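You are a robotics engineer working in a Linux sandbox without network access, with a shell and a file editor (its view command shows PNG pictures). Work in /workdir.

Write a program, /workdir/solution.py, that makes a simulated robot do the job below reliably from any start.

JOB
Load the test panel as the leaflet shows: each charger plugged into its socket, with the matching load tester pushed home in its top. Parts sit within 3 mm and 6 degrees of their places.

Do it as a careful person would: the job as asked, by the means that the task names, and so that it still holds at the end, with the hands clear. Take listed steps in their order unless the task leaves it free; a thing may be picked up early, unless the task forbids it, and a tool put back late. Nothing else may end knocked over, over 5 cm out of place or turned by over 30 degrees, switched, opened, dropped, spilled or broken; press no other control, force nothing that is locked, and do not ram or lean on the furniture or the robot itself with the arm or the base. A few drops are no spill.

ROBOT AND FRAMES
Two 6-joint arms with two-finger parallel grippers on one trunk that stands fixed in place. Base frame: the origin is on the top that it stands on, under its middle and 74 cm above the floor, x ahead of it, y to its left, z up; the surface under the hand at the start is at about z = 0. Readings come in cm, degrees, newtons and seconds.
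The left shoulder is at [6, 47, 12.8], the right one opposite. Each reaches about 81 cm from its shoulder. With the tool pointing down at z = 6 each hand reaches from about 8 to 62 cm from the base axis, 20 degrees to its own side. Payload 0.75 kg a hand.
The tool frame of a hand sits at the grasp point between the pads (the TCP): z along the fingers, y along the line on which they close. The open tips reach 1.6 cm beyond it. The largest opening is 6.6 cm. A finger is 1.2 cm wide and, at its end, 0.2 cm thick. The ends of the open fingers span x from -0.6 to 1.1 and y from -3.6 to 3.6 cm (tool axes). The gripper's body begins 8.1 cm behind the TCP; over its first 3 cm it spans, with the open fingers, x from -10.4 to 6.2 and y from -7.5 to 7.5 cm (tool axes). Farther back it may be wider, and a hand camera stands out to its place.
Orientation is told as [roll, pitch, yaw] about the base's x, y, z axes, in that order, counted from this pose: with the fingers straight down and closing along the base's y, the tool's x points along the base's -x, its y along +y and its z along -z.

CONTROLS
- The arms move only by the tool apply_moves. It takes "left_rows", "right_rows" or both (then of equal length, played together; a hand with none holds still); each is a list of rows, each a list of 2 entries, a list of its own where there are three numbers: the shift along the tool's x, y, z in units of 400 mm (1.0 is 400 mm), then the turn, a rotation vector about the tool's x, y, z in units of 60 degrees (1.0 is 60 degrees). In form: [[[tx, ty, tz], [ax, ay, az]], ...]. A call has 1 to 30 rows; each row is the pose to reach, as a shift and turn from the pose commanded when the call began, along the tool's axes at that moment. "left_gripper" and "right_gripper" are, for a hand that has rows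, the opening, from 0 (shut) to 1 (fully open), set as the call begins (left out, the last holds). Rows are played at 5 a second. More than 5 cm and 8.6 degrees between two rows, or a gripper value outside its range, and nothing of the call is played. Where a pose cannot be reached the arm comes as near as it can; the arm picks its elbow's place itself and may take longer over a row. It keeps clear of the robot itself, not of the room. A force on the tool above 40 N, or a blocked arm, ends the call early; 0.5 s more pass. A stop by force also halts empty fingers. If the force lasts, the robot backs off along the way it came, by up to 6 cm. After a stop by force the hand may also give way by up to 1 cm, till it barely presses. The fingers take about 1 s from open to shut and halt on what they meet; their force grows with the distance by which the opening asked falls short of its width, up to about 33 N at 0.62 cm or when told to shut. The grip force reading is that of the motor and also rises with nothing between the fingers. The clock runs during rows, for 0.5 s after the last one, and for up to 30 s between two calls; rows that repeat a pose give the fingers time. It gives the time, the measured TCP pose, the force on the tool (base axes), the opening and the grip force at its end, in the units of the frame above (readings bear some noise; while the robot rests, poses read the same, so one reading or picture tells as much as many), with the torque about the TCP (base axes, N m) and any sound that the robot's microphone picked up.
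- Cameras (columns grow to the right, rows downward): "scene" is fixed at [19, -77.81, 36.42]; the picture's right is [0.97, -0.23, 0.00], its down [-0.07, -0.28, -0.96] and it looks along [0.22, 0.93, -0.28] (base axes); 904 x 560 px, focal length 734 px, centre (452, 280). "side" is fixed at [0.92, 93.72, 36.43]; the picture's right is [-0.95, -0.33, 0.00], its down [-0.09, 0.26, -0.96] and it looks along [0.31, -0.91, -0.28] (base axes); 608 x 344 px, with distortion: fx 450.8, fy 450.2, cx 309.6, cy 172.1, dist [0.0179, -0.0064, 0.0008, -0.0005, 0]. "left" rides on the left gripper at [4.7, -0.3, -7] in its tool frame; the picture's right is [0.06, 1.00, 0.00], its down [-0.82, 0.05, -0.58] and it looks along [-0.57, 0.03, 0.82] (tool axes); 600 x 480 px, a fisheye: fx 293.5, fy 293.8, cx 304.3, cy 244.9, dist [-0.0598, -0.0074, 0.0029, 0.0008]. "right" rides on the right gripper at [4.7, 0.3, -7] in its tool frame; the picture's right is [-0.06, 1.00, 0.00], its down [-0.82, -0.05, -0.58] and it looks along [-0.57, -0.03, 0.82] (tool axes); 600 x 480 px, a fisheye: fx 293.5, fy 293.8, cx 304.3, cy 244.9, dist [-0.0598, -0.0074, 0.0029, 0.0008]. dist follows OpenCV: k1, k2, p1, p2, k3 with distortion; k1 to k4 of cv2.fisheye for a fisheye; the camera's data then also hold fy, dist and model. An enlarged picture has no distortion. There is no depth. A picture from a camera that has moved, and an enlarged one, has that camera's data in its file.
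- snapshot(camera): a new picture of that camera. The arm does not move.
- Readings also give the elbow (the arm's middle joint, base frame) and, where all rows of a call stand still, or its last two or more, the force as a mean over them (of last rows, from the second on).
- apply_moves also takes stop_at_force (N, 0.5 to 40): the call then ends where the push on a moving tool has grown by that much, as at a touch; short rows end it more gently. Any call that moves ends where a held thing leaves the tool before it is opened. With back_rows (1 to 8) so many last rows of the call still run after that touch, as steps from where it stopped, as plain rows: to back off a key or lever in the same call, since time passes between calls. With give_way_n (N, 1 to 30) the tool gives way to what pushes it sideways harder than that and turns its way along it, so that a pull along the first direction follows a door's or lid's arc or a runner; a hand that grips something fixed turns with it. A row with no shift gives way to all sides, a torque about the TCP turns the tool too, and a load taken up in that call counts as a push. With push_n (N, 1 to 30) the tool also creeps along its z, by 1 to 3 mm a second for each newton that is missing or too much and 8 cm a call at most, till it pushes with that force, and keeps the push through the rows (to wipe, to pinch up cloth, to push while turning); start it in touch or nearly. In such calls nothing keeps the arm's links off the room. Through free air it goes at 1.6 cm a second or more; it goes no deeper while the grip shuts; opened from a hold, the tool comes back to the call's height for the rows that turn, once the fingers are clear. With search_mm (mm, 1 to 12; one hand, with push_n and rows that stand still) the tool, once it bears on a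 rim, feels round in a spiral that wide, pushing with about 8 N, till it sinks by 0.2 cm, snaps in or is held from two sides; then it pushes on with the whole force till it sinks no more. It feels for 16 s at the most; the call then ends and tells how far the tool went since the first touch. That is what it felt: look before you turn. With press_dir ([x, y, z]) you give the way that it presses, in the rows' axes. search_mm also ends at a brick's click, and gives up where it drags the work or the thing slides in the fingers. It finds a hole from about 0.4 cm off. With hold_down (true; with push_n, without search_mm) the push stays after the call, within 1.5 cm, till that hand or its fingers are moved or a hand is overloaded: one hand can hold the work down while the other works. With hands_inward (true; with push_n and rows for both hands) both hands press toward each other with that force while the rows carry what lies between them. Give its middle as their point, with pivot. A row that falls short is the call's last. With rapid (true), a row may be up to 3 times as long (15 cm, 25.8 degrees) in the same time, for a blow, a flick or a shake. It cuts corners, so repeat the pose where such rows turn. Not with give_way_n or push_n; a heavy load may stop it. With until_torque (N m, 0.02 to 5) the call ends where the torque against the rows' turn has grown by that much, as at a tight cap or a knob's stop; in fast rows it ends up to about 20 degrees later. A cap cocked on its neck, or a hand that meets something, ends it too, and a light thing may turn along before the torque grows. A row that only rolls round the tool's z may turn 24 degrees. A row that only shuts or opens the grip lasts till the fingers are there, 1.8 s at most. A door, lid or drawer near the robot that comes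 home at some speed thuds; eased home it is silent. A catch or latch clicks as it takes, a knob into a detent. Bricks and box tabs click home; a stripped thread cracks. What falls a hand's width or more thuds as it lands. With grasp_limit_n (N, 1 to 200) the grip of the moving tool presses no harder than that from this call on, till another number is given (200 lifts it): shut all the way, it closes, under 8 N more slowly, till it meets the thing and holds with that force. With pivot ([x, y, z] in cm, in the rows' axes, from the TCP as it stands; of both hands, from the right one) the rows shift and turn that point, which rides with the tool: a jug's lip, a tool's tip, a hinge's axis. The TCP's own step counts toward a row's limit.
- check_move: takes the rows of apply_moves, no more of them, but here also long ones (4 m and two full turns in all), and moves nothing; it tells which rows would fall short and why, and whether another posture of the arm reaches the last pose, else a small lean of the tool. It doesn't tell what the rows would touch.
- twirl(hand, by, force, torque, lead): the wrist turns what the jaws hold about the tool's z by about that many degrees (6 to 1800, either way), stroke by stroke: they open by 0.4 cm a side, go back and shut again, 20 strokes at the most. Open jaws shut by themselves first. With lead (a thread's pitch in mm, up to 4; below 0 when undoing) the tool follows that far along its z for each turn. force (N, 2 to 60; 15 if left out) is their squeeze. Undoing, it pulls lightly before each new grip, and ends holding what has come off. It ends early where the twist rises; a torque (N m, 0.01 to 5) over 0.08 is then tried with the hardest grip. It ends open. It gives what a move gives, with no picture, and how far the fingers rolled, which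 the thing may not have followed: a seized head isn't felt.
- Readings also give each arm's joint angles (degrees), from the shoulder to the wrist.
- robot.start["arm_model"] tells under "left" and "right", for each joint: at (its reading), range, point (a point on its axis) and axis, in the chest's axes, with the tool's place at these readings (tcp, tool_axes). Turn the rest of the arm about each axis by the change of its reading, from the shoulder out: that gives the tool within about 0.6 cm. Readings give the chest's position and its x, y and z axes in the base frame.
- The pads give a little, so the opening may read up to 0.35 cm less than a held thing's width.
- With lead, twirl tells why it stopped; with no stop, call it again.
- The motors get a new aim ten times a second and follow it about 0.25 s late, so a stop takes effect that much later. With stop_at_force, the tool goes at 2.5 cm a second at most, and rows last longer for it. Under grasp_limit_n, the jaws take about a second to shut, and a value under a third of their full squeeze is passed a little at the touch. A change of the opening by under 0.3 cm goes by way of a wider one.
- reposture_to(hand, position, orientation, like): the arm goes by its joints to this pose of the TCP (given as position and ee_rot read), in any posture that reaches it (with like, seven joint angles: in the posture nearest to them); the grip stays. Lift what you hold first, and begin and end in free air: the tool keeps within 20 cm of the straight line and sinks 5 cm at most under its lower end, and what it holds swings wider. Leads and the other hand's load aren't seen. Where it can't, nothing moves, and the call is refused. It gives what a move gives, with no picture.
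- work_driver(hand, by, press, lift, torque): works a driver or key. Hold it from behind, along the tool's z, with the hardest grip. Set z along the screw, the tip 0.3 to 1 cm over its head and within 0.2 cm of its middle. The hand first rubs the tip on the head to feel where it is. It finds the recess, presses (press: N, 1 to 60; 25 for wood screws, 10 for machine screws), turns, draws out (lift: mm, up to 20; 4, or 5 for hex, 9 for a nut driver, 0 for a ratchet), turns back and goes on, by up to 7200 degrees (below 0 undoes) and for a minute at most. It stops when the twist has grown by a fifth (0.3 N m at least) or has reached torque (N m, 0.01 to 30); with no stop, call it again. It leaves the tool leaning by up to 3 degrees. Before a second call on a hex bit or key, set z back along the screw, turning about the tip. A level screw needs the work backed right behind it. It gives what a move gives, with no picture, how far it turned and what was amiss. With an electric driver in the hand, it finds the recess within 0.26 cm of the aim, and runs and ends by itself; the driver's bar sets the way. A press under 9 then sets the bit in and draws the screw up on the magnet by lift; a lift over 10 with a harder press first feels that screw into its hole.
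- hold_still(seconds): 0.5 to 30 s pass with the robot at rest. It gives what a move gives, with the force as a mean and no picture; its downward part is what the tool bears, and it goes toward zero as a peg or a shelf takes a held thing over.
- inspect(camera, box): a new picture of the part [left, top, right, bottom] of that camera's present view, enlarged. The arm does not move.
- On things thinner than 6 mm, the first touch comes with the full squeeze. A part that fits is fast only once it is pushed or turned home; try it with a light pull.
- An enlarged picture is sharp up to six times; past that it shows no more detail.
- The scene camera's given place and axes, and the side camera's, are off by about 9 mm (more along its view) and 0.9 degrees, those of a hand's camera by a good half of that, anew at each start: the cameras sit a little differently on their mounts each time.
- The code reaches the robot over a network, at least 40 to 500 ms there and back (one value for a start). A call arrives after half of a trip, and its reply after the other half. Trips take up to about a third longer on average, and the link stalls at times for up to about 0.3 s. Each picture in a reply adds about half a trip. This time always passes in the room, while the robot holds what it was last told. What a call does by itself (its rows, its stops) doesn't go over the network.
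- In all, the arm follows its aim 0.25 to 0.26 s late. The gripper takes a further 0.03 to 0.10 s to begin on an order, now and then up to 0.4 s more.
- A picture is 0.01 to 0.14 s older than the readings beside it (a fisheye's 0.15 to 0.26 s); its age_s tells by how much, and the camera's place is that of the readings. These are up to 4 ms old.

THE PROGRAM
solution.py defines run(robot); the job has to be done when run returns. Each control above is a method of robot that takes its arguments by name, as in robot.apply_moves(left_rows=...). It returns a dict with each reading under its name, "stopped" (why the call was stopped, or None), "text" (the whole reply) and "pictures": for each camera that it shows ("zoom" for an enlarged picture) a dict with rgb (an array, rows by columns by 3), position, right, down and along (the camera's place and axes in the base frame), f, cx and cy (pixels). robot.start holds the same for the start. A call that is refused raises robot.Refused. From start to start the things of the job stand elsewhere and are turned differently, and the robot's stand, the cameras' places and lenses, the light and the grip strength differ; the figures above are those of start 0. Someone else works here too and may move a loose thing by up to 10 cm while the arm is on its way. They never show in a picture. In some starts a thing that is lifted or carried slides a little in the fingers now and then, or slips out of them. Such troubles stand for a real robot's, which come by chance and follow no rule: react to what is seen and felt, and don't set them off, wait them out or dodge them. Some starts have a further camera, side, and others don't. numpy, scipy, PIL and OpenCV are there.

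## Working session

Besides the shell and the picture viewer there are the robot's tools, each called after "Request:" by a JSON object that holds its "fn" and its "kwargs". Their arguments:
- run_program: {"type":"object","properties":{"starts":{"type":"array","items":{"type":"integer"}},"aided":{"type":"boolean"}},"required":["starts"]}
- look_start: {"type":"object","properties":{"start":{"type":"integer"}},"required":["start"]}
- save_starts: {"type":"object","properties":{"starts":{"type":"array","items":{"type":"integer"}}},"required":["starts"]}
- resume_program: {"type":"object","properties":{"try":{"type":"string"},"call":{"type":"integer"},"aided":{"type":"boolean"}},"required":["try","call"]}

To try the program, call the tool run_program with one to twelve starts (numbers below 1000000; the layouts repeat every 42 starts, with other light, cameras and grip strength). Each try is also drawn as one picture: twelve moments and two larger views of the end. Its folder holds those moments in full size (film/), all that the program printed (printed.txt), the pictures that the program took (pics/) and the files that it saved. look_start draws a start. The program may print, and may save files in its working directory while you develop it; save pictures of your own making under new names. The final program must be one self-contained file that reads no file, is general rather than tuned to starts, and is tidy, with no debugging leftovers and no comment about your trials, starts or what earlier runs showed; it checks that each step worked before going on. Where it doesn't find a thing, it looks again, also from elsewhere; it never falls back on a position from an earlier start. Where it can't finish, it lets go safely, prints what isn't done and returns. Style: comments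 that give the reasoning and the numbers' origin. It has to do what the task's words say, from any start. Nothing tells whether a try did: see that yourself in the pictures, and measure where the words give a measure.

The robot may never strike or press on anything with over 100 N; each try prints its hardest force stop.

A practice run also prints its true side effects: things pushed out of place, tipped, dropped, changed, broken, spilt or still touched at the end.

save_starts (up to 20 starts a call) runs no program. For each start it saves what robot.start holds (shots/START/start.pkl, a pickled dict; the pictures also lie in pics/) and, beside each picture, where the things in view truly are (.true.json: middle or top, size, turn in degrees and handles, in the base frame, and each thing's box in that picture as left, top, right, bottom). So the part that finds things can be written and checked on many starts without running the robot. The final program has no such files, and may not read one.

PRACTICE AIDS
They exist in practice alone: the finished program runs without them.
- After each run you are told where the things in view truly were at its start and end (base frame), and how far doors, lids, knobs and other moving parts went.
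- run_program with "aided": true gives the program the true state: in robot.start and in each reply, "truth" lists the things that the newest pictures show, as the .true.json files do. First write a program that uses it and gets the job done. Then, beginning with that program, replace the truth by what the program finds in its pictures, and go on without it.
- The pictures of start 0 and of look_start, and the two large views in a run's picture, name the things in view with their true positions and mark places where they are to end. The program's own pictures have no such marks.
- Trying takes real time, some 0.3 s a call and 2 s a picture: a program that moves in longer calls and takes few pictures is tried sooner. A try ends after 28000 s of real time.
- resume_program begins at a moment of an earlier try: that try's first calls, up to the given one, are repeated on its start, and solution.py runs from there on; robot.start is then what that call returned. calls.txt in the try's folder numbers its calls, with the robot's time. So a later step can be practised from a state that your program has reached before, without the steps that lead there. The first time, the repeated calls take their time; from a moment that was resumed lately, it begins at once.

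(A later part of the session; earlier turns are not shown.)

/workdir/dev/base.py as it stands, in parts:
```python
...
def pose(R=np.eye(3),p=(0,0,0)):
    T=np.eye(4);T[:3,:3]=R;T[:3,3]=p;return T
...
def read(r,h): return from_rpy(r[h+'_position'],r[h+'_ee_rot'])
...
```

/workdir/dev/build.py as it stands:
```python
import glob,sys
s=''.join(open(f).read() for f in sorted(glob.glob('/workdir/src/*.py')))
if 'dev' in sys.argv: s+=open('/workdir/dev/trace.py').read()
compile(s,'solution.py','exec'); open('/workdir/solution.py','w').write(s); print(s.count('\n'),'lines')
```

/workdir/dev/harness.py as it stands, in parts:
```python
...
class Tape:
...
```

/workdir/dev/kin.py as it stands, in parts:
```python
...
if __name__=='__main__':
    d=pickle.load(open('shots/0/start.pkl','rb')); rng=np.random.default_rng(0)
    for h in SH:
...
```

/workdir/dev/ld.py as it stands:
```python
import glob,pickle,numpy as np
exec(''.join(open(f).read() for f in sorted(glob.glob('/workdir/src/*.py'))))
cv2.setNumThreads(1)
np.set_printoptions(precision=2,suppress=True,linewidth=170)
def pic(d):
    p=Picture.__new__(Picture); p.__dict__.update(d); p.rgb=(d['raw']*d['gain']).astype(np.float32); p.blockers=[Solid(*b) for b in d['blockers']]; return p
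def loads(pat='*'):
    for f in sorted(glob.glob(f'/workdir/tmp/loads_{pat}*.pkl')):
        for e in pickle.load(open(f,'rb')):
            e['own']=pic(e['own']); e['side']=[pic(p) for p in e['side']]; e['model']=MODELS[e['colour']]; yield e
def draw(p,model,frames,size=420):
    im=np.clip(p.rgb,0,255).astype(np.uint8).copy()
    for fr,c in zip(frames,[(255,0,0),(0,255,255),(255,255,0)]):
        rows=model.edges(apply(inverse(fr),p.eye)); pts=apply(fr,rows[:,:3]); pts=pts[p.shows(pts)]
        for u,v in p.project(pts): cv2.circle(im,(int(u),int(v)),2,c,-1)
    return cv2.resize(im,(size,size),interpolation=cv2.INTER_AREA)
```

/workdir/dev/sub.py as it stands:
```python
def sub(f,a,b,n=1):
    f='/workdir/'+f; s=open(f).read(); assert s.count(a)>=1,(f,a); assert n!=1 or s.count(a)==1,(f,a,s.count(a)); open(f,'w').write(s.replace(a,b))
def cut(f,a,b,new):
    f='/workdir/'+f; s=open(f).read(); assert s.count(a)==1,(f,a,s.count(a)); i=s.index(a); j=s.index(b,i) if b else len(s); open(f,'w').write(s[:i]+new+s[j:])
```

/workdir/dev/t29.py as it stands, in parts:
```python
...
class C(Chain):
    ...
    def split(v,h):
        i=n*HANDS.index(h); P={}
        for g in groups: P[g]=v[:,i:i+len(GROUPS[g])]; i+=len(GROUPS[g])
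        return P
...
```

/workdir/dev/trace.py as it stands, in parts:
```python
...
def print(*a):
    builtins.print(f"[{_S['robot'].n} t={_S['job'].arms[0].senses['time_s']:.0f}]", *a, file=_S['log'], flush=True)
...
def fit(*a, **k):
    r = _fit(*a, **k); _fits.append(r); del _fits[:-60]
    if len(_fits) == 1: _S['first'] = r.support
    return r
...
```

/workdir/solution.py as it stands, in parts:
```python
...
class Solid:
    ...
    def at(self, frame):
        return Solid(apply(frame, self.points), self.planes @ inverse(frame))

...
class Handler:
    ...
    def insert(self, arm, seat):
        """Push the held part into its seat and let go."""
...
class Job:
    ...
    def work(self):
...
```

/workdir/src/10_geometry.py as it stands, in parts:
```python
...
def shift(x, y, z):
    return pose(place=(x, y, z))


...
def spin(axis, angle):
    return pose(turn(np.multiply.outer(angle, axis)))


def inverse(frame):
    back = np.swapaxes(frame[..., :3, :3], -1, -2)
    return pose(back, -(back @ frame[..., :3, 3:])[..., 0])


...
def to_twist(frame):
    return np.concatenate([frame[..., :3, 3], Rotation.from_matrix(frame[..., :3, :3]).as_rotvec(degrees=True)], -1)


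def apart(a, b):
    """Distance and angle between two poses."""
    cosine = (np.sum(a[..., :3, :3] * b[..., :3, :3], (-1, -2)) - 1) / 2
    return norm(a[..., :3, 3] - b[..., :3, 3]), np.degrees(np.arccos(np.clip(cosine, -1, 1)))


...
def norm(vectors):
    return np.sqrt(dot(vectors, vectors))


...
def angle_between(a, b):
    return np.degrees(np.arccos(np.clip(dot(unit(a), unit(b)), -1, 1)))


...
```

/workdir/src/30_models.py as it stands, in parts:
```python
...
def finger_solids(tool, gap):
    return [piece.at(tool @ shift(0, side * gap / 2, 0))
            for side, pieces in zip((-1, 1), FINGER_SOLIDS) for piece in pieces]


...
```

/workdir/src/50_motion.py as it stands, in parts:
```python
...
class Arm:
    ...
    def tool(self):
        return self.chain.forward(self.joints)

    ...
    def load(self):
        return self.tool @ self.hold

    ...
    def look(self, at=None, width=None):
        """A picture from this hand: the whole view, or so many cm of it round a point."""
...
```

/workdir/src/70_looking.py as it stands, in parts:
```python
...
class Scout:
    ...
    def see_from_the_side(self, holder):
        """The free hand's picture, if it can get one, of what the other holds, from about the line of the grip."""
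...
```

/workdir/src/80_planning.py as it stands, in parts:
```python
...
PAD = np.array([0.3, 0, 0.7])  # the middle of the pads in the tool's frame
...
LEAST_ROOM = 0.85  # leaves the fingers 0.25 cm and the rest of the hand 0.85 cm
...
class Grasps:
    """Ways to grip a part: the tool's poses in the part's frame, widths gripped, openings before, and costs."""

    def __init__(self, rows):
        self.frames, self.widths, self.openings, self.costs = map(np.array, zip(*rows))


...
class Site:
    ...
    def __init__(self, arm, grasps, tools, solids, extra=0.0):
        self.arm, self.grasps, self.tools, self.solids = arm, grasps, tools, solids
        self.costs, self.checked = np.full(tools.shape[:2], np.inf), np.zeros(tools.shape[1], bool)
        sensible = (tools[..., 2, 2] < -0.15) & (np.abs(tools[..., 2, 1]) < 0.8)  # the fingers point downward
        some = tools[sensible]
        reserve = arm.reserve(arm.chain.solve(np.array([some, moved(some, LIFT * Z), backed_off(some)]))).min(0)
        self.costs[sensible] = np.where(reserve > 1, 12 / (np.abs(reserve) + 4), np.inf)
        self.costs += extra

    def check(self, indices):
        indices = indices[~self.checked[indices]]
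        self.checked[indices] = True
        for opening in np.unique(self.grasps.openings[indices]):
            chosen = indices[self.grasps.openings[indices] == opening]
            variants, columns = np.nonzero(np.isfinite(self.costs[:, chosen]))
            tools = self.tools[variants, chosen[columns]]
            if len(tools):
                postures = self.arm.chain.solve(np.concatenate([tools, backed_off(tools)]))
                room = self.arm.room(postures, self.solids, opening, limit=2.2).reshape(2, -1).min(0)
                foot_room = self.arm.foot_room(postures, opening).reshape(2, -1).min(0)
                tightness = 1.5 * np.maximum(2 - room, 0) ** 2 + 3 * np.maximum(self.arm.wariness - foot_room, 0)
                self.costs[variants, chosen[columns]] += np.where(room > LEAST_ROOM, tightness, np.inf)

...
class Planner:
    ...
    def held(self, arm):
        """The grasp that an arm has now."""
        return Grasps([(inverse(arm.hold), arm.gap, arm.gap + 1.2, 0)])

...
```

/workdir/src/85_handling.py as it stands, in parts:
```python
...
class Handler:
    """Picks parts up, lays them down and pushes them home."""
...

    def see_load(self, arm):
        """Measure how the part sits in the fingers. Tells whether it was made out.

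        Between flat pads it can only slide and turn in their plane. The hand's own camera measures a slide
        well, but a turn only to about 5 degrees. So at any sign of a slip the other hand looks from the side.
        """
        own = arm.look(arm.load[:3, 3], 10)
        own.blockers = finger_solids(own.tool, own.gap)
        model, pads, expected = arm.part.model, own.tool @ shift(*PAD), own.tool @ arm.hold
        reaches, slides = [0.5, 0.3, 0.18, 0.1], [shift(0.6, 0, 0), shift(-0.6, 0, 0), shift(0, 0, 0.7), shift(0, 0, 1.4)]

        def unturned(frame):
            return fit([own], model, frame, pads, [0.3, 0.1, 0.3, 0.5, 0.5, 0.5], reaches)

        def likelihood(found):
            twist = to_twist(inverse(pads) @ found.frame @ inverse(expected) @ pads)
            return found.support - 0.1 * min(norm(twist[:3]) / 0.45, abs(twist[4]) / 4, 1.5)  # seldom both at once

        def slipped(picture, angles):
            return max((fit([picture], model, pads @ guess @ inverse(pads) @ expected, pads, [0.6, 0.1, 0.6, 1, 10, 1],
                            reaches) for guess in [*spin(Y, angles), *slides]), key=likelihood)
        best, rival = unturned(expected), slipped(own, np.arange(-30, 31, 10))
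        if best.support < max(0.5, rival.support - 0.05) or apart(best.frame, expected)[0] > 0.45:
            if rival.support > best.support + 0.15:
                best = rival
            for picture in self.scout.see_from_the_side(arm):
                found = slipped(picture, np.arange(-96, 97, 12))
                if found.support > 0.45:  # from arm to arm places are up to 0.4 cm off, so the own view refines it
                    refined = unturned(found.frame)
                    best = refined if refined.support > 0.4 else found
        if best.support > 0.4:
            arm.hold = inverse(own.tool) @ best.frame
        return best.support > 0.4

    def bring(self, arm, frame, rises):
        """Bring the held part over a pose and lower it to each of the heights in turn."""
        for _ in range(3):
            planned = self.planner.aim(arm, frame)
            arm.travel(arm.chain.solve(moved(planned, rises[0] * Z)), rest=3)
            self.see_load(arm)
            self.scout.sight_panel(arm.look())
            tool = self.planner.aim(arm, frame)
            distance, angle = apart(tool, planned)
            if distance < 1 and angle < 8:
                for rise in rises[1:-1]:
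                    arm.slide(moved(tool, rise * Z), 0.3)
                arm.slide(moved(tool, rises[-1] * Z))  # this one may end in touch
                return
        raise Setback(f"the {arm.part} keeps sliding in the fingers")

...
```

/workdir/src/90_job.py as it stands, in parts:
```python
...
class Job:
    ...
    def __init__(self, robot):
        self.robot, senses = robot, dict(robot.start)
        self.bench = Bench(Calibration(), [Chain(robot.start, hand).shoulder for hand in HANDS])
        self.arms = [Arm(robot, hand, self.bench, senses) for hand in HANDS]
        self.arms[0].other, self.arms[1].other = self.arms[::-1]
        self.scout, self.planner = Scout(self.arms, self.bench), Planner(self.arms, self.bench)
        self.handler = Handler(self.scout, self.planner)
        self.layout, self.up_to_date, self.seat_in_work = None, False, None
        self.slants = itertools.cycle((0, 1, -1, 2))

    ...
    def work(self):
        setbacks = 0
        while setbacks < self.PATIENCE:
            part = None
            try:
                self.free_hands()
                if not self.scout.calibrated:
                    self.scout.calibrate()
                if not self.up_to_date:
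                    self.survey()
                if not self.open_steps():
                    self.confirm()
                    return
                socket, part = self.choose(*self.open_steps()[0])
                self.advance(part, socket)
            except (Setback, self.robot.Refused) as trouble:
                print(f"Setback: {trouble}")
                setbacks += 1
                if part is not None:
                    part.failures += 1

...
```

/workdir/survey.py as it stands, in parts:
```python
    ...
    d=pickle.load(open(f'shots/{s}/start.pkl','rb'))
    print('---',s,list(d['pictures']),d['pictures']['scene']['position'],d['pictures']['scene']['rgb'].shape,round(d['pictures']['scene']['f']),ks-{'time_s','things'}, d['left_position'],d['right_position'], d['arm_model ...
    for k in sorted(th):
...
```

Request:
{"fn": "resume_program", "kwargs": {"try": "029_start132", "call": 188}}

```text
start 132: the program ran to its end; ended at 553 s after 37 calls; force stops 1, the hardest at 44 N; side effects: soak4 is still touched; picture: runs/031_start132/film.png
truly, at the start (base frame, cm): white fast charger middle [34.8, 33.7, 1.4], turned -134.0 degrees; yellow load tester middle [40.6, -45.8, 3.8], turned -90.0 degrees; black fast charger middle [46.5, 14.0, 1.4], turned 19.0 degrees; red load tester middle [40.6, -35.2, 3.8], turned -90.0 degrees; green fast charger middle [49.0, 4.9, 1.4], turned -89.0 degrees; blue load tester middle [40.6, -40.5, 3.8], turned -90.0 degrees; green fast charger middle [13.2, -6.6, 1.4], turned -30.0 degrees; blue load tester middle [33.4, -40.5, 3.8], turned -90.0 degrees; white fast charger middle [16.6, 18.6, 1.4], turned -36.0 degrees; yellow load tester middle [33.4, -45.8, 3.8], turned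 -90.0 degrees; black fast charger middle [25.2, 11.0, 1.4], turned -31.0 degrees; red load tester middle [33.4, -35.2, 3.8], turned -90.0 degrees; leaflet middle [63.4, -8.3, 13.3], turned -83.0 degrees
truly, at the end (base frame, cm): white fast charger middle [37.5, -6.0, 6.6], turned 90.0 degrees; yellow load tester middle [40.6, -45.8, 3.8], turned -90.0 degrees; black fast charger middle [28.5, -22.0, 6.6], turned 90.0 degrees; red load tester middle [40.6, -35.2, 3.8], turned -90.0 degrees; green fast charger middle [49.0, 4.9, 1.4], turned -89.0 degrees; blue load tester middle [40.6, -40.5, 3.8], turned -90.0 degrees; green fast charger middle [37.5, -22.0, 6.6], turned 90.0 degrees; blue load tester middle [33.4, -40.5, 3.8], turned -90.0 degrees; white fast charger middle [28.5, -14.1, 11.9], turned 91.0 degrees; yellow load tester middle [33.4, -45.8, 3.8], turned -90.0 degrees; black fast charger middle [37.5, -14.0, 6.6], turned 90.0 degrees; red load tester middle [33.4, -35.2, 3.8], turned -90.0 degrees; leaflet middle [63.4, -8.3, 13.3], turned -83.0 degrees
```

```bash
cd /workdir && cut -c1-190 runs/031*/log.txt; grep -c snap runs/030*/calls.txt runs/031*/calls.txt
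```

```text
[192 t=487]  close black charger [ 28.44 -22.31   8.05] z [-0.04 -0.04  1.  ] moved [0.35 2.98] merit 0.68 lead 1.4 from 188
[198 t=499]  PUSH 30 thumb no from [-0.11  1.04  0.93] [ 0.1  0.4 -0.1] to [-0.34  0.94  0.18] [-0.1  0.6 -0.1] 5s
[203 t=507]   stop: stopped in row 6 (right hand): the force on the tool passed its limit at 44 N (the readings are from after the stop); the commanded pose is now the me
[203 t=507]  PUSH 30 thumb SNAP from [-0.15 -1.6   0.93] [0.3 0.1 0. ] to [-0.01 -1.45 -0.07] [ 1.3 -0.7  0.1] 2s
[206 t=511]  glance sup 0.48 n 164 cover [18.21 19.59] [ 0.08  0.01 -0.16] 1.1 
[211 t=524]  close white charger [16.06 17.62  1.36] z [-0.6  -0.8  -0.01] moved [0.2  0.86] merit 0.78 lead 2.9 from 206
[211 t=524] PLAN white charger right seat [ 28.5 -14.2   7.5] cost 5.7 w 4.4 tilt 36>54 cam top skew 0
[215 t=536]  glance sup 0.73 n 160 cover [15.59 24.1 ] [ 0.01  0.2  -0.08] 0.8 
[222 t=544]  picked gap 4.31 off [-0.17  0.   -0.01]
runs/030_start137/calls.txt:32
runs/031_start132/calls.txt:29
```

```bash
cd /workdir && cat > dev/at.py <<'E'
# at.py RUN CALL "code": replay a tape with its own code up to a call, then run code in its namespace
import sys,glob,numpy as np
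sys.path.insert(0,'/workdir/dev')
from harness import Tape
name,upto=sys.argv[1],int(sys.argv[2])
class Done(BaseException): pass
class T(Tape):
    def __getattr__(s,n):
        call=Tape.__getattr__(s,n)
        def c(**kw):
            if s.n==upto: raise Done()
            return call(**kw)
        return c
m=dict(__name__='old'); exec(open(glob.glob(f'/workdir/runs/{name}*')[0]+'/solution.py').read(),m)
m['_S']['log']=open('/dev/null','w'); robot=m['_S']['robot']=T(None,name,out=None); job=m['job']=m['_S']['job']=m['Job'](robot)
try: job.work()
except Done: pass
m['_S']['log']=sys.stdout; m['robot']=robot; m['print']=print
exec(sys.argv[3],m)
E
python3 dev/at.py 029_start143 295 "
arm=job.arms[1]; p=job.planner; s=p.rest_site(arm,arm.part,job.seat_in_work,p.held(arm))
for t in s.tools[:,0]:
    T=np.array([t,moved(t,LIFT*Z),backed_off(t)]); q=arm.chain.solve(T); print(arm.reserve(q),arm.room(q,s.solids,arm.gap+1.2,limit=2.2),q[0])
"
```

```text
[-14.06 -16.57 -16.93] [-0.09  2.2   2.2 ] [ 67.26  67.23  11.31 -21.31 136.71 -33.57]
[13.8   0.16 12.57] [2.2 2.2 2.2] [ 56.58  49.62  37.64  23.97  60.31 140.75]
```

```bash
cd /workdir && python3 - <<'E'
import pickle
print(pickle.load(open('shots/0/start.pkl','rb'))['arm_model']['left']['range'])
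exec(open('/workdir/dev/sub.py').read())
f='src/80_planning.py'
sub(f,'''    def __init__(self, rows):
        self.frames, self.widths, self.openings, self.costs = map(np.array, zip(*rows))
''','''    def __init__(self, rows, least_reserve=1.0, least_room=LEAST_ROOM):
        self.frames, self.widths, self.openings, self.costs = map(np.array, zip(*rows))
        self.least_reserve, self.least_room = least_reserve, least_room
''')
sub(f,'np.where(reserve > 1, 12 / (np.abs(reserve) + 4), np.inf)','np.where(reserve > grasps.least_reserve, 12 / (np.maximum(reserve, 0) + 4), np.inf)')
sub(f,'np.where(room > LEAST_ROOM, tightness, np.inf)','np.where(room > self.grasps.least_room, tightness, np.inf)')
sub(f,'''        """The grasp that an arm has now."""
        return Grasps([(inverse(arm.hold), arm.gap, arm.gap + 1.2, 0)])''','''        """The grasp that an arm has now. It is never quite the one planned, so it gets looser limits."""
        return Grasps([(inverse(arm.hold), arm.gap, arm.gap + 1.2, 0)], -2.0, LEAST_ROOM - 0.2)''')
f='src/90_job.py'
sub(f,'except (Setback, self.robot.Refused) as trouble:','except self.troubles as trouble:',2)
sub(f,'''        self.robot, senses = robot, dict(robot.start)
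''','''        self.troubles = Setback, robot.Refused, ValueError  # the last is how numpy fails on a useless picture
        senses = dict(robot.start)
''')
E
python3 dev/build.py dev
```

```text
[[-175.0, 175.0], [-104.0, 70.0], [0.0, 0.0], [2.0, 178.0], [-175.0, 175.0], [-105.0, 126.0], [-175.0, 175.0]]
2282 lines
```

Request:
{"fn": "run_program", "kwargs": {"starts": [149,157,159,128], "aided": true}}

```text
start 149: the program ran to its end; ended at 1049 s after 495 calls; force stops 0; side effects: none; picture: runs/032_start149/film.png
truly, at the start (base frame, cm): white fast charger middle [57.4, 41.6, 1.4], turned -103.0 degrees; yellow load tester middle [40.6, -25.8, 3.8], turned -90.0 degrees; black fast charger middle [24.2, 46.5, 1.4], turned -28.0 degrees; red load tester middle [40.6, -15.2, 3.8], turned -90.0 degrees; green fast charger middle [52.3, 33.7, 2.2], turned -141.0 degrees; blue load tester middle [40.6, -20.5, 3.8], turned -90.0 degrees; green fast charger middle [47.7, -1.2, 1.4], turned -149.0 degrees; blue load tester middle [33.4, -20.5, 3.8], turned -90.0 degrees; white fast charger middle [23.8, 38.9, 1.4], turned 163.0 degrees; yellow load tester middle [33.4, -25.8, 3.8], turned -90.0 degrees; black fast charger middle [46.1, 15.0, 1.4], turned -88.0 degrees; red load tester middle [33.4, -15.2, 3.8], turned -90.0 degrees; leaflet middle [65.8, 11.2, 13.3], turned -95.0 degrees
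truly, at the end (base frame, cm): white fast charger middle [37.5, 14.0, 6.6], turned 90.0 degrees; yellow load tester middle [37.5, 14.2, 12.2], turned -90.0 degrees; black fast charger middle [28.5, -2.0, 6.6], turned 90.0 degrees; red load tester middle [37.5, 6.1, 12.2], turned -90.0 degrees; green fast charger middle [37.5, -2.0, 6.6], turned -90.0 degrees; blue load tester middle [37.5, -1.9, 12.2], turned -90.0 degrees; green fast charger middle [28.5, 14.0, 6.6], turned 90.0 degrees; blue load tester middle [28.5, 13.8, 12.2], turned -91.0 degrees; white fast charger middle [28.5, 6.0, 6.6], turned 90.0 degrees; yellow load tester middle [28.5, 6.0, 12.2], turned 90.0 degrees; black fast charger middle [37.5, 6.0, 6.6], turned 90.0 degrees; red load tester middle [28.5, -2.0, 12.2], turned -91.0 degrees

start 157: the program ran to its end; ended at 1192 s after 528 calls; force stops 0; side effects: none; picture: runs/032_start157/film.png
truly, at the start (base frame, cm): white fast charger middle [32.1, 47.3, 1.4], turned 135.0 degrees; yellow load tester middle [40.6, -25.8, 3.8], turned -90.0 degrees; black fast charger middle [49.1, 28.7, 1.4], turned -103.0 degrees; red load tester middle [40.6, -15.2, 3.8], turned -90.0 degrees; green fast charger middle [48.4, 7.8, 1.4], turned -169.0 degrees; blue load tester middle [40.6, -20.5, 3.8], turned -90.0 degrees; green fast charger middle [49.4, 17.9, 1.4], turned -2.0 degrees; blue load tester middle [33.4, -20.5, 3.8], turned -90.0 degrees; white fast charger middle [14.5, 32.5, 1.4], turned -89.0 degrees; yellow load tester middle [33.4, -25.8, 3.8], turned -90.0 degrees; black fast charger middle [56.5, 42.7, 1.4], turned -13.0 degrees; red load tester middle [33.4, -15.2, 3.8], turned -90.0 degrees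; leaflet middle [65.9, 14.8, 13.3], turned -86.0 degrees
truly, at the end (base frame, cm): white fast charger middle [37.5, 14.0, 6.6], turned 90.0 degrees; yellow load tester middle [37.5, 14.2, 12.2], turned -91.0 degrees; black fast charger middle [37.5, 6.0, 6.6], turned 90.0 degrees; red load tester middle [37.4, 5.8, 12.2], turned -90.0 degrees; green fast charger middle [28.5, 14.0, 6.6], turned 90.0 degrees; blue load tester middle [28.5, 14.0, 12.2], turned -91.0 degrees; green fast charger middle [37.5, -2.0, 6.6], turned 90.0 degrees; blue load tester middle [37.5, -1.9, 12.2], turned 90.0 degrees; white fast charger middle [28.5, 6.0, 6.6], turned 90.0 degrees; yellow load tester middle [28.5, 6.1, 12.2], turned -91.0 degrees; black fast charger middle [28.5, -2.0, 6.6], turned 90.0 degrees; red load tester middle [28.5, -2.0, 12.2], turned -90.0 degrees

start 159: the program ran to its end; ended at 1026 s after 509 calls; force stops 0; side effects: none; picture: runs/032_start159/film.png
truly, at the start (base frame, cm): white fast charger middle [45.9, 15.9, 1.4], turned 141.0 degrees; yellow load tester middle [40.6, -25.8, 3.8], turned -90.0 degrees; black fast charger middle [46.6, 8.0, 1.4], turned 87.0 degrees; red load tester middle [40.6, -15.2, 3.8], turned -90.0 degrees; green fast charger middle [50.1, -2.2, 1.4], turned 79.0 degrees; blue load tester middle [40.6, -20.5, 3.8], turned -90.0 degrees; green fast charger middle [13.8, 22.0, 1.4], turned -177.0 degrees; blue load tester middle [33.4, -20.5, 3.8], turned -90.0 degrees; white fast charger middle [50.7, 38.2, 1.4], turned -101.0 degrees; yellow load tester middle [33.4, -25.8, 3.8], turned -90.0 degrees; black fast charger middle [24.4, 28.1, 1.4], turned 34.0 degrees; red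 load tester middle [33.4, -15.2, 3.8], turned -90.0 degrees; leaflet middle [66.9, 8.5, 13.3], turned -89.0 degrees
truly, at the end (base frame, cm): white fast charger middle [37.5, 14.0, 6.6], turned 90.0 degrees; yellow load tester middle [37.5, 14.2, 12.2], turned -90.0 degrees; black fast charger middle [28.5, -2.0, 6.6], turned 90.0 degrees; red load tester middle [37.5, 6.1, 12.2], turned -91.0 degrees; green fast charger middle [28.5, 14.0, 6.6], turned 90.0 degrees; blue load tester middle [37.5, -1.9, 12.2], turned -91.0 degrees; green fast charger middle [37.5, -2.0, 6.6], turned 90.0 degrees; blue load tester middle [28.5, 14.1, 12.2], turned -91.0 degrees; white fast charger middle [28.5, 6.0, 6.6], turned 90.0 degrees; yellow load tester middle [28.5, 6.1, 12.2], turned -90.0 degrees; black fast charger middle [37.5, 6.0, 6.6], turned 90.0 degrees; red load tester middle [28.5, -2.0, 12.2], turned -90.0 degrees

start 128: the program ran to its end; ended at 1033 s after 497 calls; force stops 0; side effects: none; picture: runs/032_start128/film.png
truly, at the start (base frame, cm): white fast charger middle [17.7, 21.3, 1.4], turned -171.0 degrees; yellow load tester middle [35.6, -40.8, 3.8], turned -90.0 degrees; black fast charger middle [15.9, 35.3, 1.4], turned -57.0 degrees; red load tester middle [35.6, -30.2, 3.8], turned -90.0 degrees; green fast charger middle [44.5, -11.3, 1.4], turned -86.0 degrees; blue load tester middle [35.6, -35.5, 3.8], turned -90.0 degrees; green fast charger middle [10.9, 5.9, 1.4], turned -128.0 degrees; blue load tester middle [28.4, -35.5, 3.8], turned -90.0 degrees; white fast charger middle [30.0, 6.3, 4.2], turned -32.0 degrees; yellow load tester middle [28.4, -40.8, 3.8], turned -90.0 degrees; black fast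 charger middle [43.8, 24.8, 1.4], turned 77.0 degrees; red load tester middle [28.4, -30.2, 3.8], turned -90.0 degrees; leaflet middle [58.2, -2.4, 13.3], turned -88.0 degrees
truly, at the end (base frame, cm): white fast charger middle [23.5, -9.0, 6.6], turned 90.0 degrees; yellow load tester middle [32.5, -0.9, 12.2], turned -90.0 degrees; black fast charger middle [23.5, -17.0, 6.6], turned 90.0 degrees; red load tester middle [32.5, -8.9, 12.2], turned -90.0 degrees; green fast charger middle [32.5, -17.0, 6.6], turned -90.0 degrees; blue load tester middle [32.5, -16.9, 12.2], turned 89.0 degrees; green fast charger middle [23.5, -0.9, 6.6], turned -90.0 degrees; blue load tester middle [23.5, -0.8, 12.2], turned 90.0 degrees; white fast charger middle [32.5, -1.0, 6.6], turned -90.0 degrees; yellow load tester middle [23.5, -8.9, 12.2], turned 90.0 degrees; black fast charger middle [32.5, -9.0, 6.6], turned 90.0 degrees; red load tester middle [23.5, -16.9, 12.2], turned -90.0 degrees
```

```bash
cd /workdir && python3 dev/sum.py 032
```

```text
== 032_start128
54 parts True 33 
58 gre c R rest c1.6 w4.4 6>6t | 73 side 0.62/0.63 0.03 0.8
83 gre c R seat c2.5 w4.4 78>12t | 4:S -2.31 8s
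108 bla c L rest c2.0 w4.4 12>12u
130 bla c R seat c3.0 w4.4 72>18t | 145 side 0.49/0.57 0.18 1.8 | 4:no 0.21 4s | 155 side 0.44/0.50 0.02 2.3 | plain:S -0.82 5s
165 whi c L seat c1.6 w4.4 6>6t | 4:no 0.2 4s | 187 side 0.47/0.53 0.06 2.0 | plain:no -0.43 6s | 191 Setback: the white charger is not home yet | close! white  0.84 1.2 m0.64 l2.0 | thumb:S -0.11 4s
211 bla c L rest c9.5 w4.4 33>30u | 227 side 0.41/0.41 0.12 0.3
238 bla c R seat c3.2 w4.4 60>30u | 4:S -2.1 8s
264 whi c L seat c6.5 w4.4 42>48t | 4:S -0.29 4s
287 gre c L seat c7.0 w4.4 54>36t | 303 side 0.57/0.58 0.17 1.4 | miss 0.40/3 | 4:S -0.19 5s
319 yel t R seat c0.9 w1.3 6>6u | miss 0.55/3 | 4:no 0.13 20s | 343 side 0.46/0.81 0.51 12.3 | 6:S -0.05 3s
358 red t R seat c0.7 w1.3 0>0t | 4:S -0.04 3s
382 blu t R seat c0.7 w2.2 6>6t | 4:S -0.05 4s
405 blu t R seat c0.8 w1.3 6>6u | 4:S 0.02 5s
430 yel t R seat c0.8 w2.2 0>0t | 4:no -0.28 12s | 452 side 0.46/0.74 0.23 15.7 | 6:S -0.06 3s
467 red t R seat c0.7 w2.2 0>0t | 4:S -0.09 4s | 497 The panel is loaded. | 497 cpu 174 panel [27.61 -8.97 -0.28]
== 032_start149
54 parts True 31 
59 gre c L rest c0.8 w2.8 12>12u
81 gre c R seat c1.5 w2.8 66>24t | 4:S -0.19 8s
107 bla c L rest c1.7 w4.4 6>6t
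129 bla c L seat c2.2 w4.4 78>12t | 4:no -0.01 4s | plain:S -0.36 5s
156 whi c L seat c6.5 w4.4 54>36t | 171 side 0.49/0.52 0.23 90.2 | 172 Setback: the white charger has slid too far in the fingers | 179 side 0.30/0.59 0.22 89.8
191 whi c L seat c2.0 w4.4 78>12t | 4:S -0.15 4s
216 bla c L rest c2.0 w4.4 6>6t
237 bla c L seat c2.4 w4.4 78>12t | 4:S -0.25 4s
261 whi c L seat c5.1 w4.4 42>48u | 276 side 0.41/0.49 0.34 1.6 | 4:S -0.02 4s
289 gre c R rest c4.9 w4.4 31>30t | 304 side 0.59/0.63 0.05 2.1
316 gre c L seat c2.7 w4.4 66>24t | 332 side 0.55/0.55 0.11 1.7 | 4:S -0.19 4s
345 yel t R seat c3.3 w1.3 48>48t | 4:S 0.02 8s
368 red t R seat c1.8 w1.3 24>24t | 4:S -0.02 6s
392 blu t R seat c0.9 w1.3 12>12t | 4:S 0.07 3s
415 blu t R seat c2.4 w1.3 36>36t | miss 0.23/3 | 4:S 0.02 7s
442 yel t R seat c1.1 w1.3 12>12t | miss 0.47/3 | 4:S 0.09 4s
467 red t R seat c0.7 w1.3 6>6u | 4:S -0.02 3s | 495 The panel is loaded. | 495 cpu 166 panel [33.03  6.08 -0.17]
== 032_start157
55 parts True 29 
59 gre c L rest c1.7 w4.4 6>6t
80 gre c R seat c2.7 w4.4 72>18t | 4:S -0.15 6s
105 bla c L rest c1.7 w4.4 0>0t
127 bla c L seat c2.2 w4.4 78>12t | 143 side 0.54/0.60 0.29 1.8 | 4:S -0.18 4s
156 whi c L seat c4.7 w4.4 42>48u | glance 0.05 NONE | 159 Setback: the white charger is no longer where it was | close! white  1.72 144.96 m0.00 l-3.1 | 163 Setback: the white charger is not where it was
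186 parts True 37 
191 whi c L seat c4.1 w4.4 54>36t | 4:S -0.16 8s
215 bla c L rest c1.7 w4.4 6>6t | 230 side 0.55/0.62 0.05 4.9
241 bla c L seat c2.2 w4.4 78>12t | 257 side 0.51/0.61 0.25 2.3 | 4:no 0.21 3s | 267 side 0.47/0.50 0.08 1.1 | plain:S -0.26 6s
277 whi c L rest c3.1 w4.4 36>36t
298 whi c L seat c1.9 w4.4 78>12t | 4:S -0.09 4s
322 gre c L rest c1.9 w4.4 0>0t
347 gre c L seat c2.0 w4.4 78>12t | 4:S -0.21 4s
372 yel t R seat c3.3 w1.3 48>48t | miss 0.45/3 | miss 0.36/3 | 4:S -0.06 4s
399 red t R seat c1.8 w1.3 24>24t | 4:S 0. 8s
422 blu t R seat c1.0 w1.3 6>6t | miss 0.61/3 | 4:S 0.01 6s
447 blu t R seat c2.3 w1.3 36>36u | 4:S 0.06 4s
470 yel t R seat c1.3 w1.3 18>18u | miss 0.39/3 | 4:S -0.01 7s
495 red t R seat c0.7 w2.2 0>0t | 4:S 0.01 4s | 528 The panel is loaded. | 528 cpu 202 panel [32.6   6.25  0.16]
== 032_start159
54 parts True 27 
59 gre c L rest c1.7 w4.4 6>6t
80 gre c R seat c2.5 w4.4 72>18t | 4:no 0.11 6s | 102 side 0.58/0.59 0.15 1.3 | plain:S -0.45 5s
112 bla c L seat c7.2 w4.4 30>60u | 4:S -0.12 5s
135 whi c L seat c4.2 w4.4 48>42t | miss 0.22/3 | 4:no 0.36 4s | 160 side 0.44/0.62 0.07 5.5 | plain:no -0.47 5s | 164 Setback: the white charger is not home yet | thumb:no -0.05 4s | thumb:no -0.09 4s
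190 bla c L rest c1.9 w4.4 6>6t
211 bla c L seat c2.3 w4.4 78>12t | 227 side 0.49/0.50 0.13 1.4 | 4:no 0.1 4s | 238 side 0.49/0.54 0.06 2.6 | plain:S -0.46 5s
247 whi c L rest c1.5 w4.4 0>0t | 262 side 0.50/0.50 0.12 0.2
272 whi c L seat c2.1 w4.4 78>12t | 4:no 0.23 4s | 294 side 0.52/0.61 0.1 2.2 | plain:S -0.56 5s
304 gre c L rest c5.5 w4.4 25>24u | 322 side 0.48/0.47 0.21 1.2
332 gre c L seat c2.3 w4.4 78>12t | 4:S -0.82 5s
357 yel t R seat c3.3 w1.3 48>48t | miss 0.54/3 | miss 0.12/3 | 4:S -0. 4s
384 red t R seat c1.8 w1.3 24>24t | 4:S -0.07 5s
407 blu t R seat c1.0 w1.3 12>12t | 4:S -0.04 4s
432 blu t R seat c2.4 w1.3 36>36u | miss 0.10/3 | 4:S 0.01 6s
457 yel t R seat c1.2 w1.3 18>18u | 4:S 0.01 3s
480 red t R seat c0.7 w1.3 6>6u | 4:S -0.03 3s | 509 The panel is loaded. | 509 cpu 165 panel [32.76  6.13  0.42]
```

```bash
cd /workdir && grep -hE "^\[(156|16[0-9]|17[0-9]|18[0-9]|191) " runs/032_start149/log.txt | cut -c1-170| sed -e 's/  */ /g'; echo; grep -hE "^\[(319|3[2-4][0-9]|35[0-3]|430|4[3-5][0-9]|46[0-3]) " runs/032_start128/log.txt | cut -c1-170| sed -e 's/  */ /g'; python3 - <<'E'
import re,glob,numpy as np
np.set_printoptions(precision=2,suppress=True,linewidth=170)
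for d in sorted(glob.glob('/workdir/runs/032*')):
    r=[];k=0
    for l in open(d+'/log.txt'):
        if 'picked' in l: k=0
        if 'TRUE' in l and ' load' in l:
            if k==0: r.append([float(x) for x in re.search(r'TRUE \[(.*)\]',l)[1].split()])
            k+=1
    r=np.array(r); print(d[-3:],len(r),r.mean(0),r.std(0),np.abs(r).max(0))
E
```

```text
[156 t=372] close white charger [56.67 41.83 1.28] z [-0.97 0.23 -0.01] moved [0.27 2.05] merit 0.79 lead 3.6 from 152
[156 t=372] PLAN white charger left seat [37.6 14.1 7.5] cost 6.5 w 4.4 tilt 54>36 cam top skew 2
[164 t=385] picked gap 4.47 off [-0.07 0. -0.02]
[171 t=405] load sup 0.49/0.52 n 78 [ 0.08 -0.01 -0.23] [ -0.1 -90.2 -1. ] SIDE from 166 TRUE [ 1.74 -0.05 -1.74]
[172 t=405] Setback: the white charger has slid too far in the fingers
[179 t=422] load sup 0.30/0.59 n 137 [ 0.22 -0.05 0. ] [-4.2 89.8 -0.5] SIDE from 174 TRUE [-0.02 -0.11 0.15]
[181 t=430] load sup 0.52/0.52 n 97 [-0.01 0. 0.03] [ 0. -0.1 -0.1] TRUE [-0.26 0.13 -0.03]
[191 t=448] close white charger [28.42 14.21 6.33] z [-1. -0.06 0.01] moved [0.2 3.61] merit 0.69 lead 3.2 from 187
[191 t=448] PLAN white charger left seat [37.6 14.1 7.5] cost 2.0 w 4.4 tilt 78>12 cam top skew 0

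[319 t=706] close yellow tester [ 35.07 -40.83 4.19] z [-0.01 0.01 1. ] moved [0.15 3.96] merit 0.81 lead 3.2 from 314
[319 t=706] PLAN yellow tester right seat [32.2 -1. 12.6] cost 0.9 w 1.3 tilt 6>6 cam under skew 0
[322 t=712] glance sup 0.83 n 82 cover [5.49 6. ] [-0.04 0.05 0.03] 0.2 
[327 t=718] picked gap 1.21 off [-0. 0. 0.02]
[330 t=726] load sup 0.82/0.82 n 87 [-0.1 0.07 -0.05] [-0.1 -0. 0. ] TRUE [ 0.41 0.02 -0.02]
[334 t=730] slide miss 0.55 after 3 [ 0.1 -0.15 -0.52] [1.9, 2.8, 0.2]
[338 t=752] PUSH 16 4 no from [0.03 0.09 1.06] [ 0.2 -0.1 0.1] to [-0.06 -0.5 0.13] [ 2.1 -1.4 0.1] 20s
[343 t=764] load sup 0.46/0.81 n 67 [ 0.08 -0.02 -0.51] [ -0.4 -12.3 0. ] SIDE from 338 TRUE [0.4 0.06 0.07]
[346 t=773] load sup 0.84/0.84 n 67 [-0.02 0.01 0.02] [-0.1 -0.1 -0. ] TRUE [0.28 0.13 0.01]
[351 t=780] PUSH 16 6 SNAP from [ 0.16 -0.14 0.89] [-0.4 -0.2 -0.1] to [ 0.12 -0.07 -0.05] [ 0.5 -0.7 -0.1] 3s
[430 t=917] close yellow tester [ 27.9 -40.75 4.21] z [-0.01 0. 1. ] moved [0.1 1.91] merit 0.81 lead 2.6 from 426
[430 t=917] PLAN yellow tester right seat [23.1 -8.9 12.6] cost 0.8 w 2.2 tilt 0>0 cam top skew 0
[433 t=921] glance sup 0.88 n 110 cover [5.32 7.06] [-0.07 -0.02 -0. ] 0.6 
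[438 t=927] picked gap 2.1 off [-0.04 0. 0.05]
[441 t=936] load sup 0.81/0.81 n 113 [-0.23 0.06 0.28] [-0. -0.5 0. ] TRUE [0.38 0.05 0.06]
[447 t=953] PUSH 16 4 no from [0.02 0.03 1.12] [-0.1 0.2 -0.1] to [-0.93 0.7 -0.28] [ 0.7 -0.6 -0.2] 12s
[452 t=962] load sup 0.46/0.74 n 97 [ 0.15 -0.01 -0.23] [ -0.5 -15.7 -0.3] SIDE from 447 TRUE [0.42 0.03 0.07]
[455 t=967] load sup 0.80/0.80 n 99 [ 0. 0.01 -0.01] [-0.3 -0.1 -0. ] TRUE [0.43 0.05 0. ]
[460 t=974] PUSH 16 6 SNAP from [-0.02 0.01 1.07] [-0.2 0. 0.3] to [ 0.07 -0.03 -0.06] [ 0.4 -0.8 0.4] 3s
[463 t=978] glance sup 0.59 n 100 cover [4.05 5.11] [-0.1 0.18 0.01] 1.5 
128 15 [0.41 0.07 0.13] [0.1  0.06 0.11] [0.53 0.23 0.28]
149 17 [ 0.02 -0.05  0.03] [0.44 0.08 0.46] [1.74 0.16 1.74]
157 17 [ 0.47 -0.21  0.11] [0.07 0.06 0.07] [0.57 0.3  0.26]
159 16 [ 0.34 -0.13  0.1 ] [0.07 0.04 0.1 ] [0.47 0.22 0.34]
```

```bash
cd /workdir && (python3 dev/loads.py 032_start128 032_start149 & python3 dev/loads.py 032_start157 032_start159; wait); cat > dev/t53.py <<'E'
exec(open('/workdir/dev/ld.py').read())
ims=[]; R=[0.5,0.3,0.18,0.1]
slides=[shift(0.6,0,0),shift(-0.6,0,0),shift(0,0,0.7),shift(0,0,1.4)]
for e in loads('032'):
    if not e['side']: continue
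    own=e['own']; pads=own.tool@shift(*PAD); ex=own.tool@(e['hold'] if e['n']!=175 else e['first']); m=e['model']
    def tw(f): return to_twist(inverse(pads)@f.frame@inverse(ex)@pads)
    fs=sorted([fit(e['side'],m,pads@g@inverse(pads)@ex,pads,[.6,.1,.6,1,10,1],R) for g in [*spin(Y,np.arange(-96,97,12)),*slides]],key=lambda f:-f.support)
    keep=[]
    for f in fs:
        if all(abs(tw(f)[4]-tw(g)[4])>10 for g in keep): keep.append(f)
    s=f"{e['run'][9:]} {e['n']} {e['colour'][:3]} k{e['k']} a{angle_between(e['side'][0].eye-ex[:3,3],pads[:3,1]):.0f}"
    for f in keep[:2]+[fit(e['side'],m,ex,pads,[.6,.1,.6,1,10,1],R)]:
        o=fit([own],m,f.frame,pads,[.3,.1,.3,.5,.5,.5],R); s+=f" | {tw(f)[4]:.0f} S{f.support:.2f}/{f.count} O{o.support:.2f}"
    print(s)
    if keep[0].support<.52 or abs(tw(keep[0])[4])>30: ims.append(np.vstack([draw(own,m,[ex,keep[0].frame],330),draw(e['side'][0],m,[ex,keep[0].frame],330)]))
cv2.imwrite('/workdir/tmp/a.png',np.hstack(ims[:5])[...,::-1])
E
python3 dev/t53.py
```

```text
032_start128 22
032_start149 20
032_start157 19
032_start159 20
128 69 gre k0 a20 | -3 S0.70/148 O0.72 | -93 S0.52/51 O0.16 | -1 S0.68/149 O0.63
128 141 bla k0 a157 | -1 S0.60/119 O0.57 | -89 S0.32/127 O0.27 | -1 S0.60/119 O0.57
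128 151 bla k1 a134 | -1 S0.51/110 O0.50 | -97 S0.36/74 O0.24 | -1 S0.51/110 O0.50
128 183 whi k1 a24 | -2 S0.66/58 O0.52 | 31 S0.52/39 O0.20 | -2 S0.66/58 O0.52
128 223 bla k0 a22 | 3 S0.40/132 O0.48 | 18 S0.28/124 O0.43 | 3 S0.40/132 O0.48
128 299 gre k0 a147 | -1 S0.66/138 O0.58 | -86 S0.25/88 O0.35 | -0 S0.63/137 O0.58
128 339 yel k1 a39 | -12 S0.82/65 O0.81 | 80 S0.25/104 O0.15 | -12 S0.65/57 O0.80
128 448 yel k1 a164 | -16 S0.69/76 O0.74 | -98 S0.41/99 O0.22 | 3 S0.21/92 O0.21
149 167 whi k0 a25 | -90 S0.52/78 O0.25 | -1 S0.46/136 O0.65 | -1 S0.46/136 O0.65
149 175 whi k1 a43 | -0 S0.56/136 O0.65 | 93 S0.38/133 O0.21 | -0 S0.56/136 O0.65
149 272 whi k0 a147 | -2 S0.60/131 O0.49 | 89 S0.47/82 O0.31 | -2 S0.60/131 O0.49
149 300 gre k0 a155 | 0 S0.55/109 O0.63 | -17 S0.26/102 O0.52 | 0 S0.55/109 O0.63
149 328 gre k0 a25 | 2 S0.57/119 O0.55 | 12 S0.33/116 O0.47 | 2 S0.57/119 O0.55
157 139 bla k0 a37 | -1 S0.71/90 O0.61 | 96 S0.26/128 O0.35 | -1 S0.71/90 O0.60
157 226 bla k0 a155 | 5 S0.63/139 O0.62 | -86 S0.46/68 O0.20 | 5 S0.63/139 O0.62
157 253 bla k0 a40 | -2 S0.63/114 O0.61 | -71 S0.23/123 O0.18 | -2 S0.62/114 O0.61
157 263 bla k1 a40 | -1 S0.65/106 O0.50 | 14 S0.34/92 O0.31 | -1 S0.64/106 O0.50
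159 98 gre k1 a145 | -1 S0.67/115 O0.59 | -17 S0.29/124 O0.55 | -1 S0.67/115 O0.59
159 156 whi k1 a31 | -5 S0.76/101 O0.62 | -95 S0.61/69 O0.36 | -5 S0.76/102 O0.61
159 223 bla k0 a39 | -1 S0.65/123 O0.50 | -90 S0.23/141 O0.27 | -1 S0.65/123 O0.50
159 234 bla k1 a37 | -1 S0.61/115 O0.55 | 10 S0.33/87 O0.29 | -1 S0.61/115 O0.55
159 258 whi k0 a157 | 0 S0.65/135 O0.50 | -69 S0.25/119 O0.24 | 0 S0.65/135 O0.50
159 290 whi k1 a37 | -2 S0.56/89 O0.61 | -34 S0.25/91 O0.25 | -2 S0.56/89 O0.61
159 318 gre k0 a26 | 1 S0.55/132 O0.47 | 36 S0.24/127 O0.26 | -2 S0.45/133 O0.51
```

View /workdir/tmp/a.png

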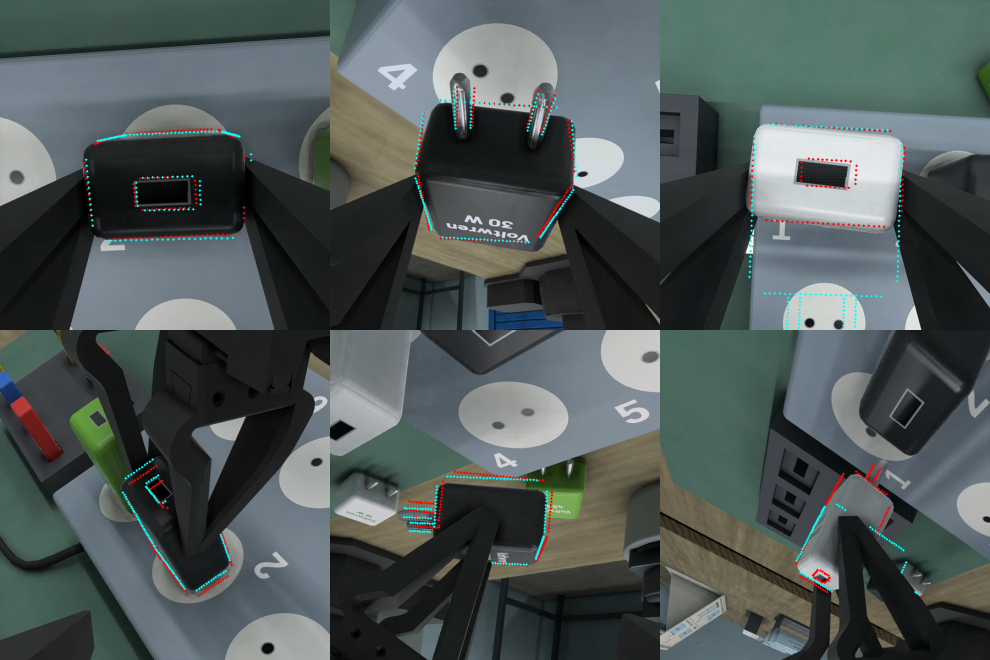

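```bash
cd /workdir && python3 - <<'E'
exec(open('/workdir/dev/sub.py').read())
cut('src/85_handling.py','    def see_load(self, arm):','    def bring(','''    def see_load(self, arm):
        """Measure how the part sits in the fingers. Tells whether it was made out.

        Between flat pads it can only slide and turn in their plane. The hand's own camera measures a slide
        well, but a turn only to about 5 degrees. So at any sign of a slip the other hand looks from the side.
        That gives the turn to 1 degree, while the place, which is up to 0.4 cm off from arm to arm, is refitted.
        """
        own = arm.look(arm.load[:3, 3], 10)
        own.blockers = finger_solids(own.tool, own.gap)
        model, pads, expected = arm.part.model, own.tool @ shift(*PAD), own.tool @ arm.hold
        reaches = [0.5, 0.3, 0.18, 0.1]

        def unturned(frame):
            return fit([own], model, frame, pads, [0.3, 0.1, 0.3, 0.5, 0.5, 0.5], reaches)

        def slipped(picture, angles):
            guesses = [*spin(Y, angles), shift(0.6, 0, 0), shift(-0.6, 0, 0), shift(0, 0, 0.7), shift(0, 0, 1.4)]
            return [fit([picture], model, pads @ guess @ inverse(pads) @ expected, pads, [0.6, 0.1, 0.6, 1, 10, 1],
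                        reaches) for guess in guesses]

        def likelihood(found):
            """A part that has both slid and turned is less likely than one that has done either."""
            twist = to_twist(inverse(pads) @ found.frame @ inverse(expected) @ pads)
            return found.support - 0.1 * min(norm(twist[:3]) / 0.45, abs(twist[4]) / 4, 1.5)
        best, rival = unturned(expected), max(slipped(own, np.arange(-30, 31, 10)), key=likelihood)
        if best.support < max(0.5, rival.support - 0.05) or apart(best.frame, expected)[0] > 0.45:
            if rival.support > best.support + 0.15:
                best = rival
            for picture in self.scout.see_from_the_side(arm):
                pairs = [(side, unturned(side.frame)) for side in slipped(picture, np.arange(-96, 97, 12))]
                side, refitted = max(pairs, key=lambda pair: likelihood(pair[0]) + pair[1].support)
                if side.support + refitted.support > best.support + 0.4:
                    best = refitted if refitted.support > 0.4 else side
        if best.support > 0.4:
            arm.hold = inverse(own.tool) @ best.frame
        return best.support > 0.4

''')
E
cat > dev/t54.py <<'E'
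exec(open('/workdir/dev/ld.py').read())
from types import SimpleNamespace as N
import sys
for e in list(loads(sys.argv[1])):
    if not e['side']: continue
    own=e['own']; out=f"{e['run'][9:]} {e['n']} {e['colour'][:3]} k{e['k']}"; res=[]
    for p in (pose(),spin(Y,25)@shift(.3,0,-.5),spin(Y,-50),shift(.4,0,-1)):
        h=e['hold'] if e['n']!=175 else e['first']
        arm=N(look=lambda *a:own,load=own.tool@h,hold=shift(*PAD)@p@shift(*-PAD)@h,part=N(model=e['model']))
        H=Handler(N(see_from_the_side=lambda a:e['side'],bench=None),None); ok=H.see_load(arm); res.append(arm.hold)
        if len(res)==1: d=to_twist(shift(*-PAD)@arm.hold@inverse(h)@shift(*PAD)); out+=f" {'' if ok else 'X'}{d[[0,2,4]].round(1)}"
        else: d=apart(arm.hold,res[0]); out+=f" {'' if ok else 'X'}{d[0]:.1f}/{d[1]:.0f}"
    print(out)
E
(python3 dev/t54.py 032_start1[24] > tmp/o1 & python3 dev/t54.py 032_start15 > tmp/o2; wait); cat tmp/o1 tmp/o2
```

```text
128 69 gre k0 [ 0.   0.  -2.8] 0.0/2 0.0/2 0.0/2
128 141 bla k0 [-0.1 -0.2 -1.8] 0.0/0 0.0/0 0.0/0
128 151 bla k1 [-0.  -0.  -2.3] 0.0/0 0.0/0 0.0/0
128 183 whi k1 [-0.  -0.1 -2. ] 0.0/0 0.0/0 0.0/0
128 223 bla k0 [-0.1 -0.1  2.5] 0.0/4 0.1/5 0.0/4
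128 299 gre k0 [-0.  -0.2 -0.9] 0.0/0 0.0/0 0.0/1
128 339 yel k1 [  0.1  -0.5 -12.3] 0.0/0 0.0/0 0.0/0
128 448 yel k1 [  0.2  -0.2 -15.7] 0.0/0 0.0/0 0.1/1
149 167 whi k0 [-0.  -0.1 -0.7] 0.0/1 0.0/0 0.0/1
149 175 whi k1 [-0.  -0.1 -0.5] 0.0/0 0.0/0 0.0/0
149 272 whi k0 [ 0.3  0.3 -1.6] 0.0/4 0.0/0 0.0/0
149 300 gre k0 [ 0.  -0.1  0.3] 0.0/2 0.0/2 0.0/2
149 328 gre k0 [ 0.  -0.1  1.7] 0.0/0 0.0/0 0.0/0
157 139 bla k0 [-0.  -0.3 -1.8] 0.0/0 0.0/0 0.0/0
157 226 bla k0 [-0.1  0.   4.9] 0.0/0 0.0/0 0.0/0
157 253 bla k0 [-0.  -0.3 -2.3] 0.0/0 0.0/0 0.0/0
157 263 bla k1 [-0.   0.  -1.1] 0.0/0 0.0/0 0.0/0
159 98 gre k1 [ 0.2 -0.1 -1.3] 0.0/0 0.0/0 0.0/0
159 156 whi k1 [ 0.1 -0.1 -5.5] 0.0/0 0.0/0 0.0/1
159 223 bla k0 [-0.1 -0.1 -1.4] 0.0/0 0.0/0 0.0/0
159 234 bla k1 [ 0.  -0.1 -2.7] 0.0/0 0.0/0 0.0/0
159 258 whi k0 [-0.  -0.1  0. ] 0.0/0 0.0/0 0.0/0
159 290 whi k1 [ 0.  -0.1 -2.2] 0.0/0 0.0/0 0.0/0
159 318 gre k0 [-0.2 -0.1  1.2] 0.0/0 0.0/0 0.0/0
```

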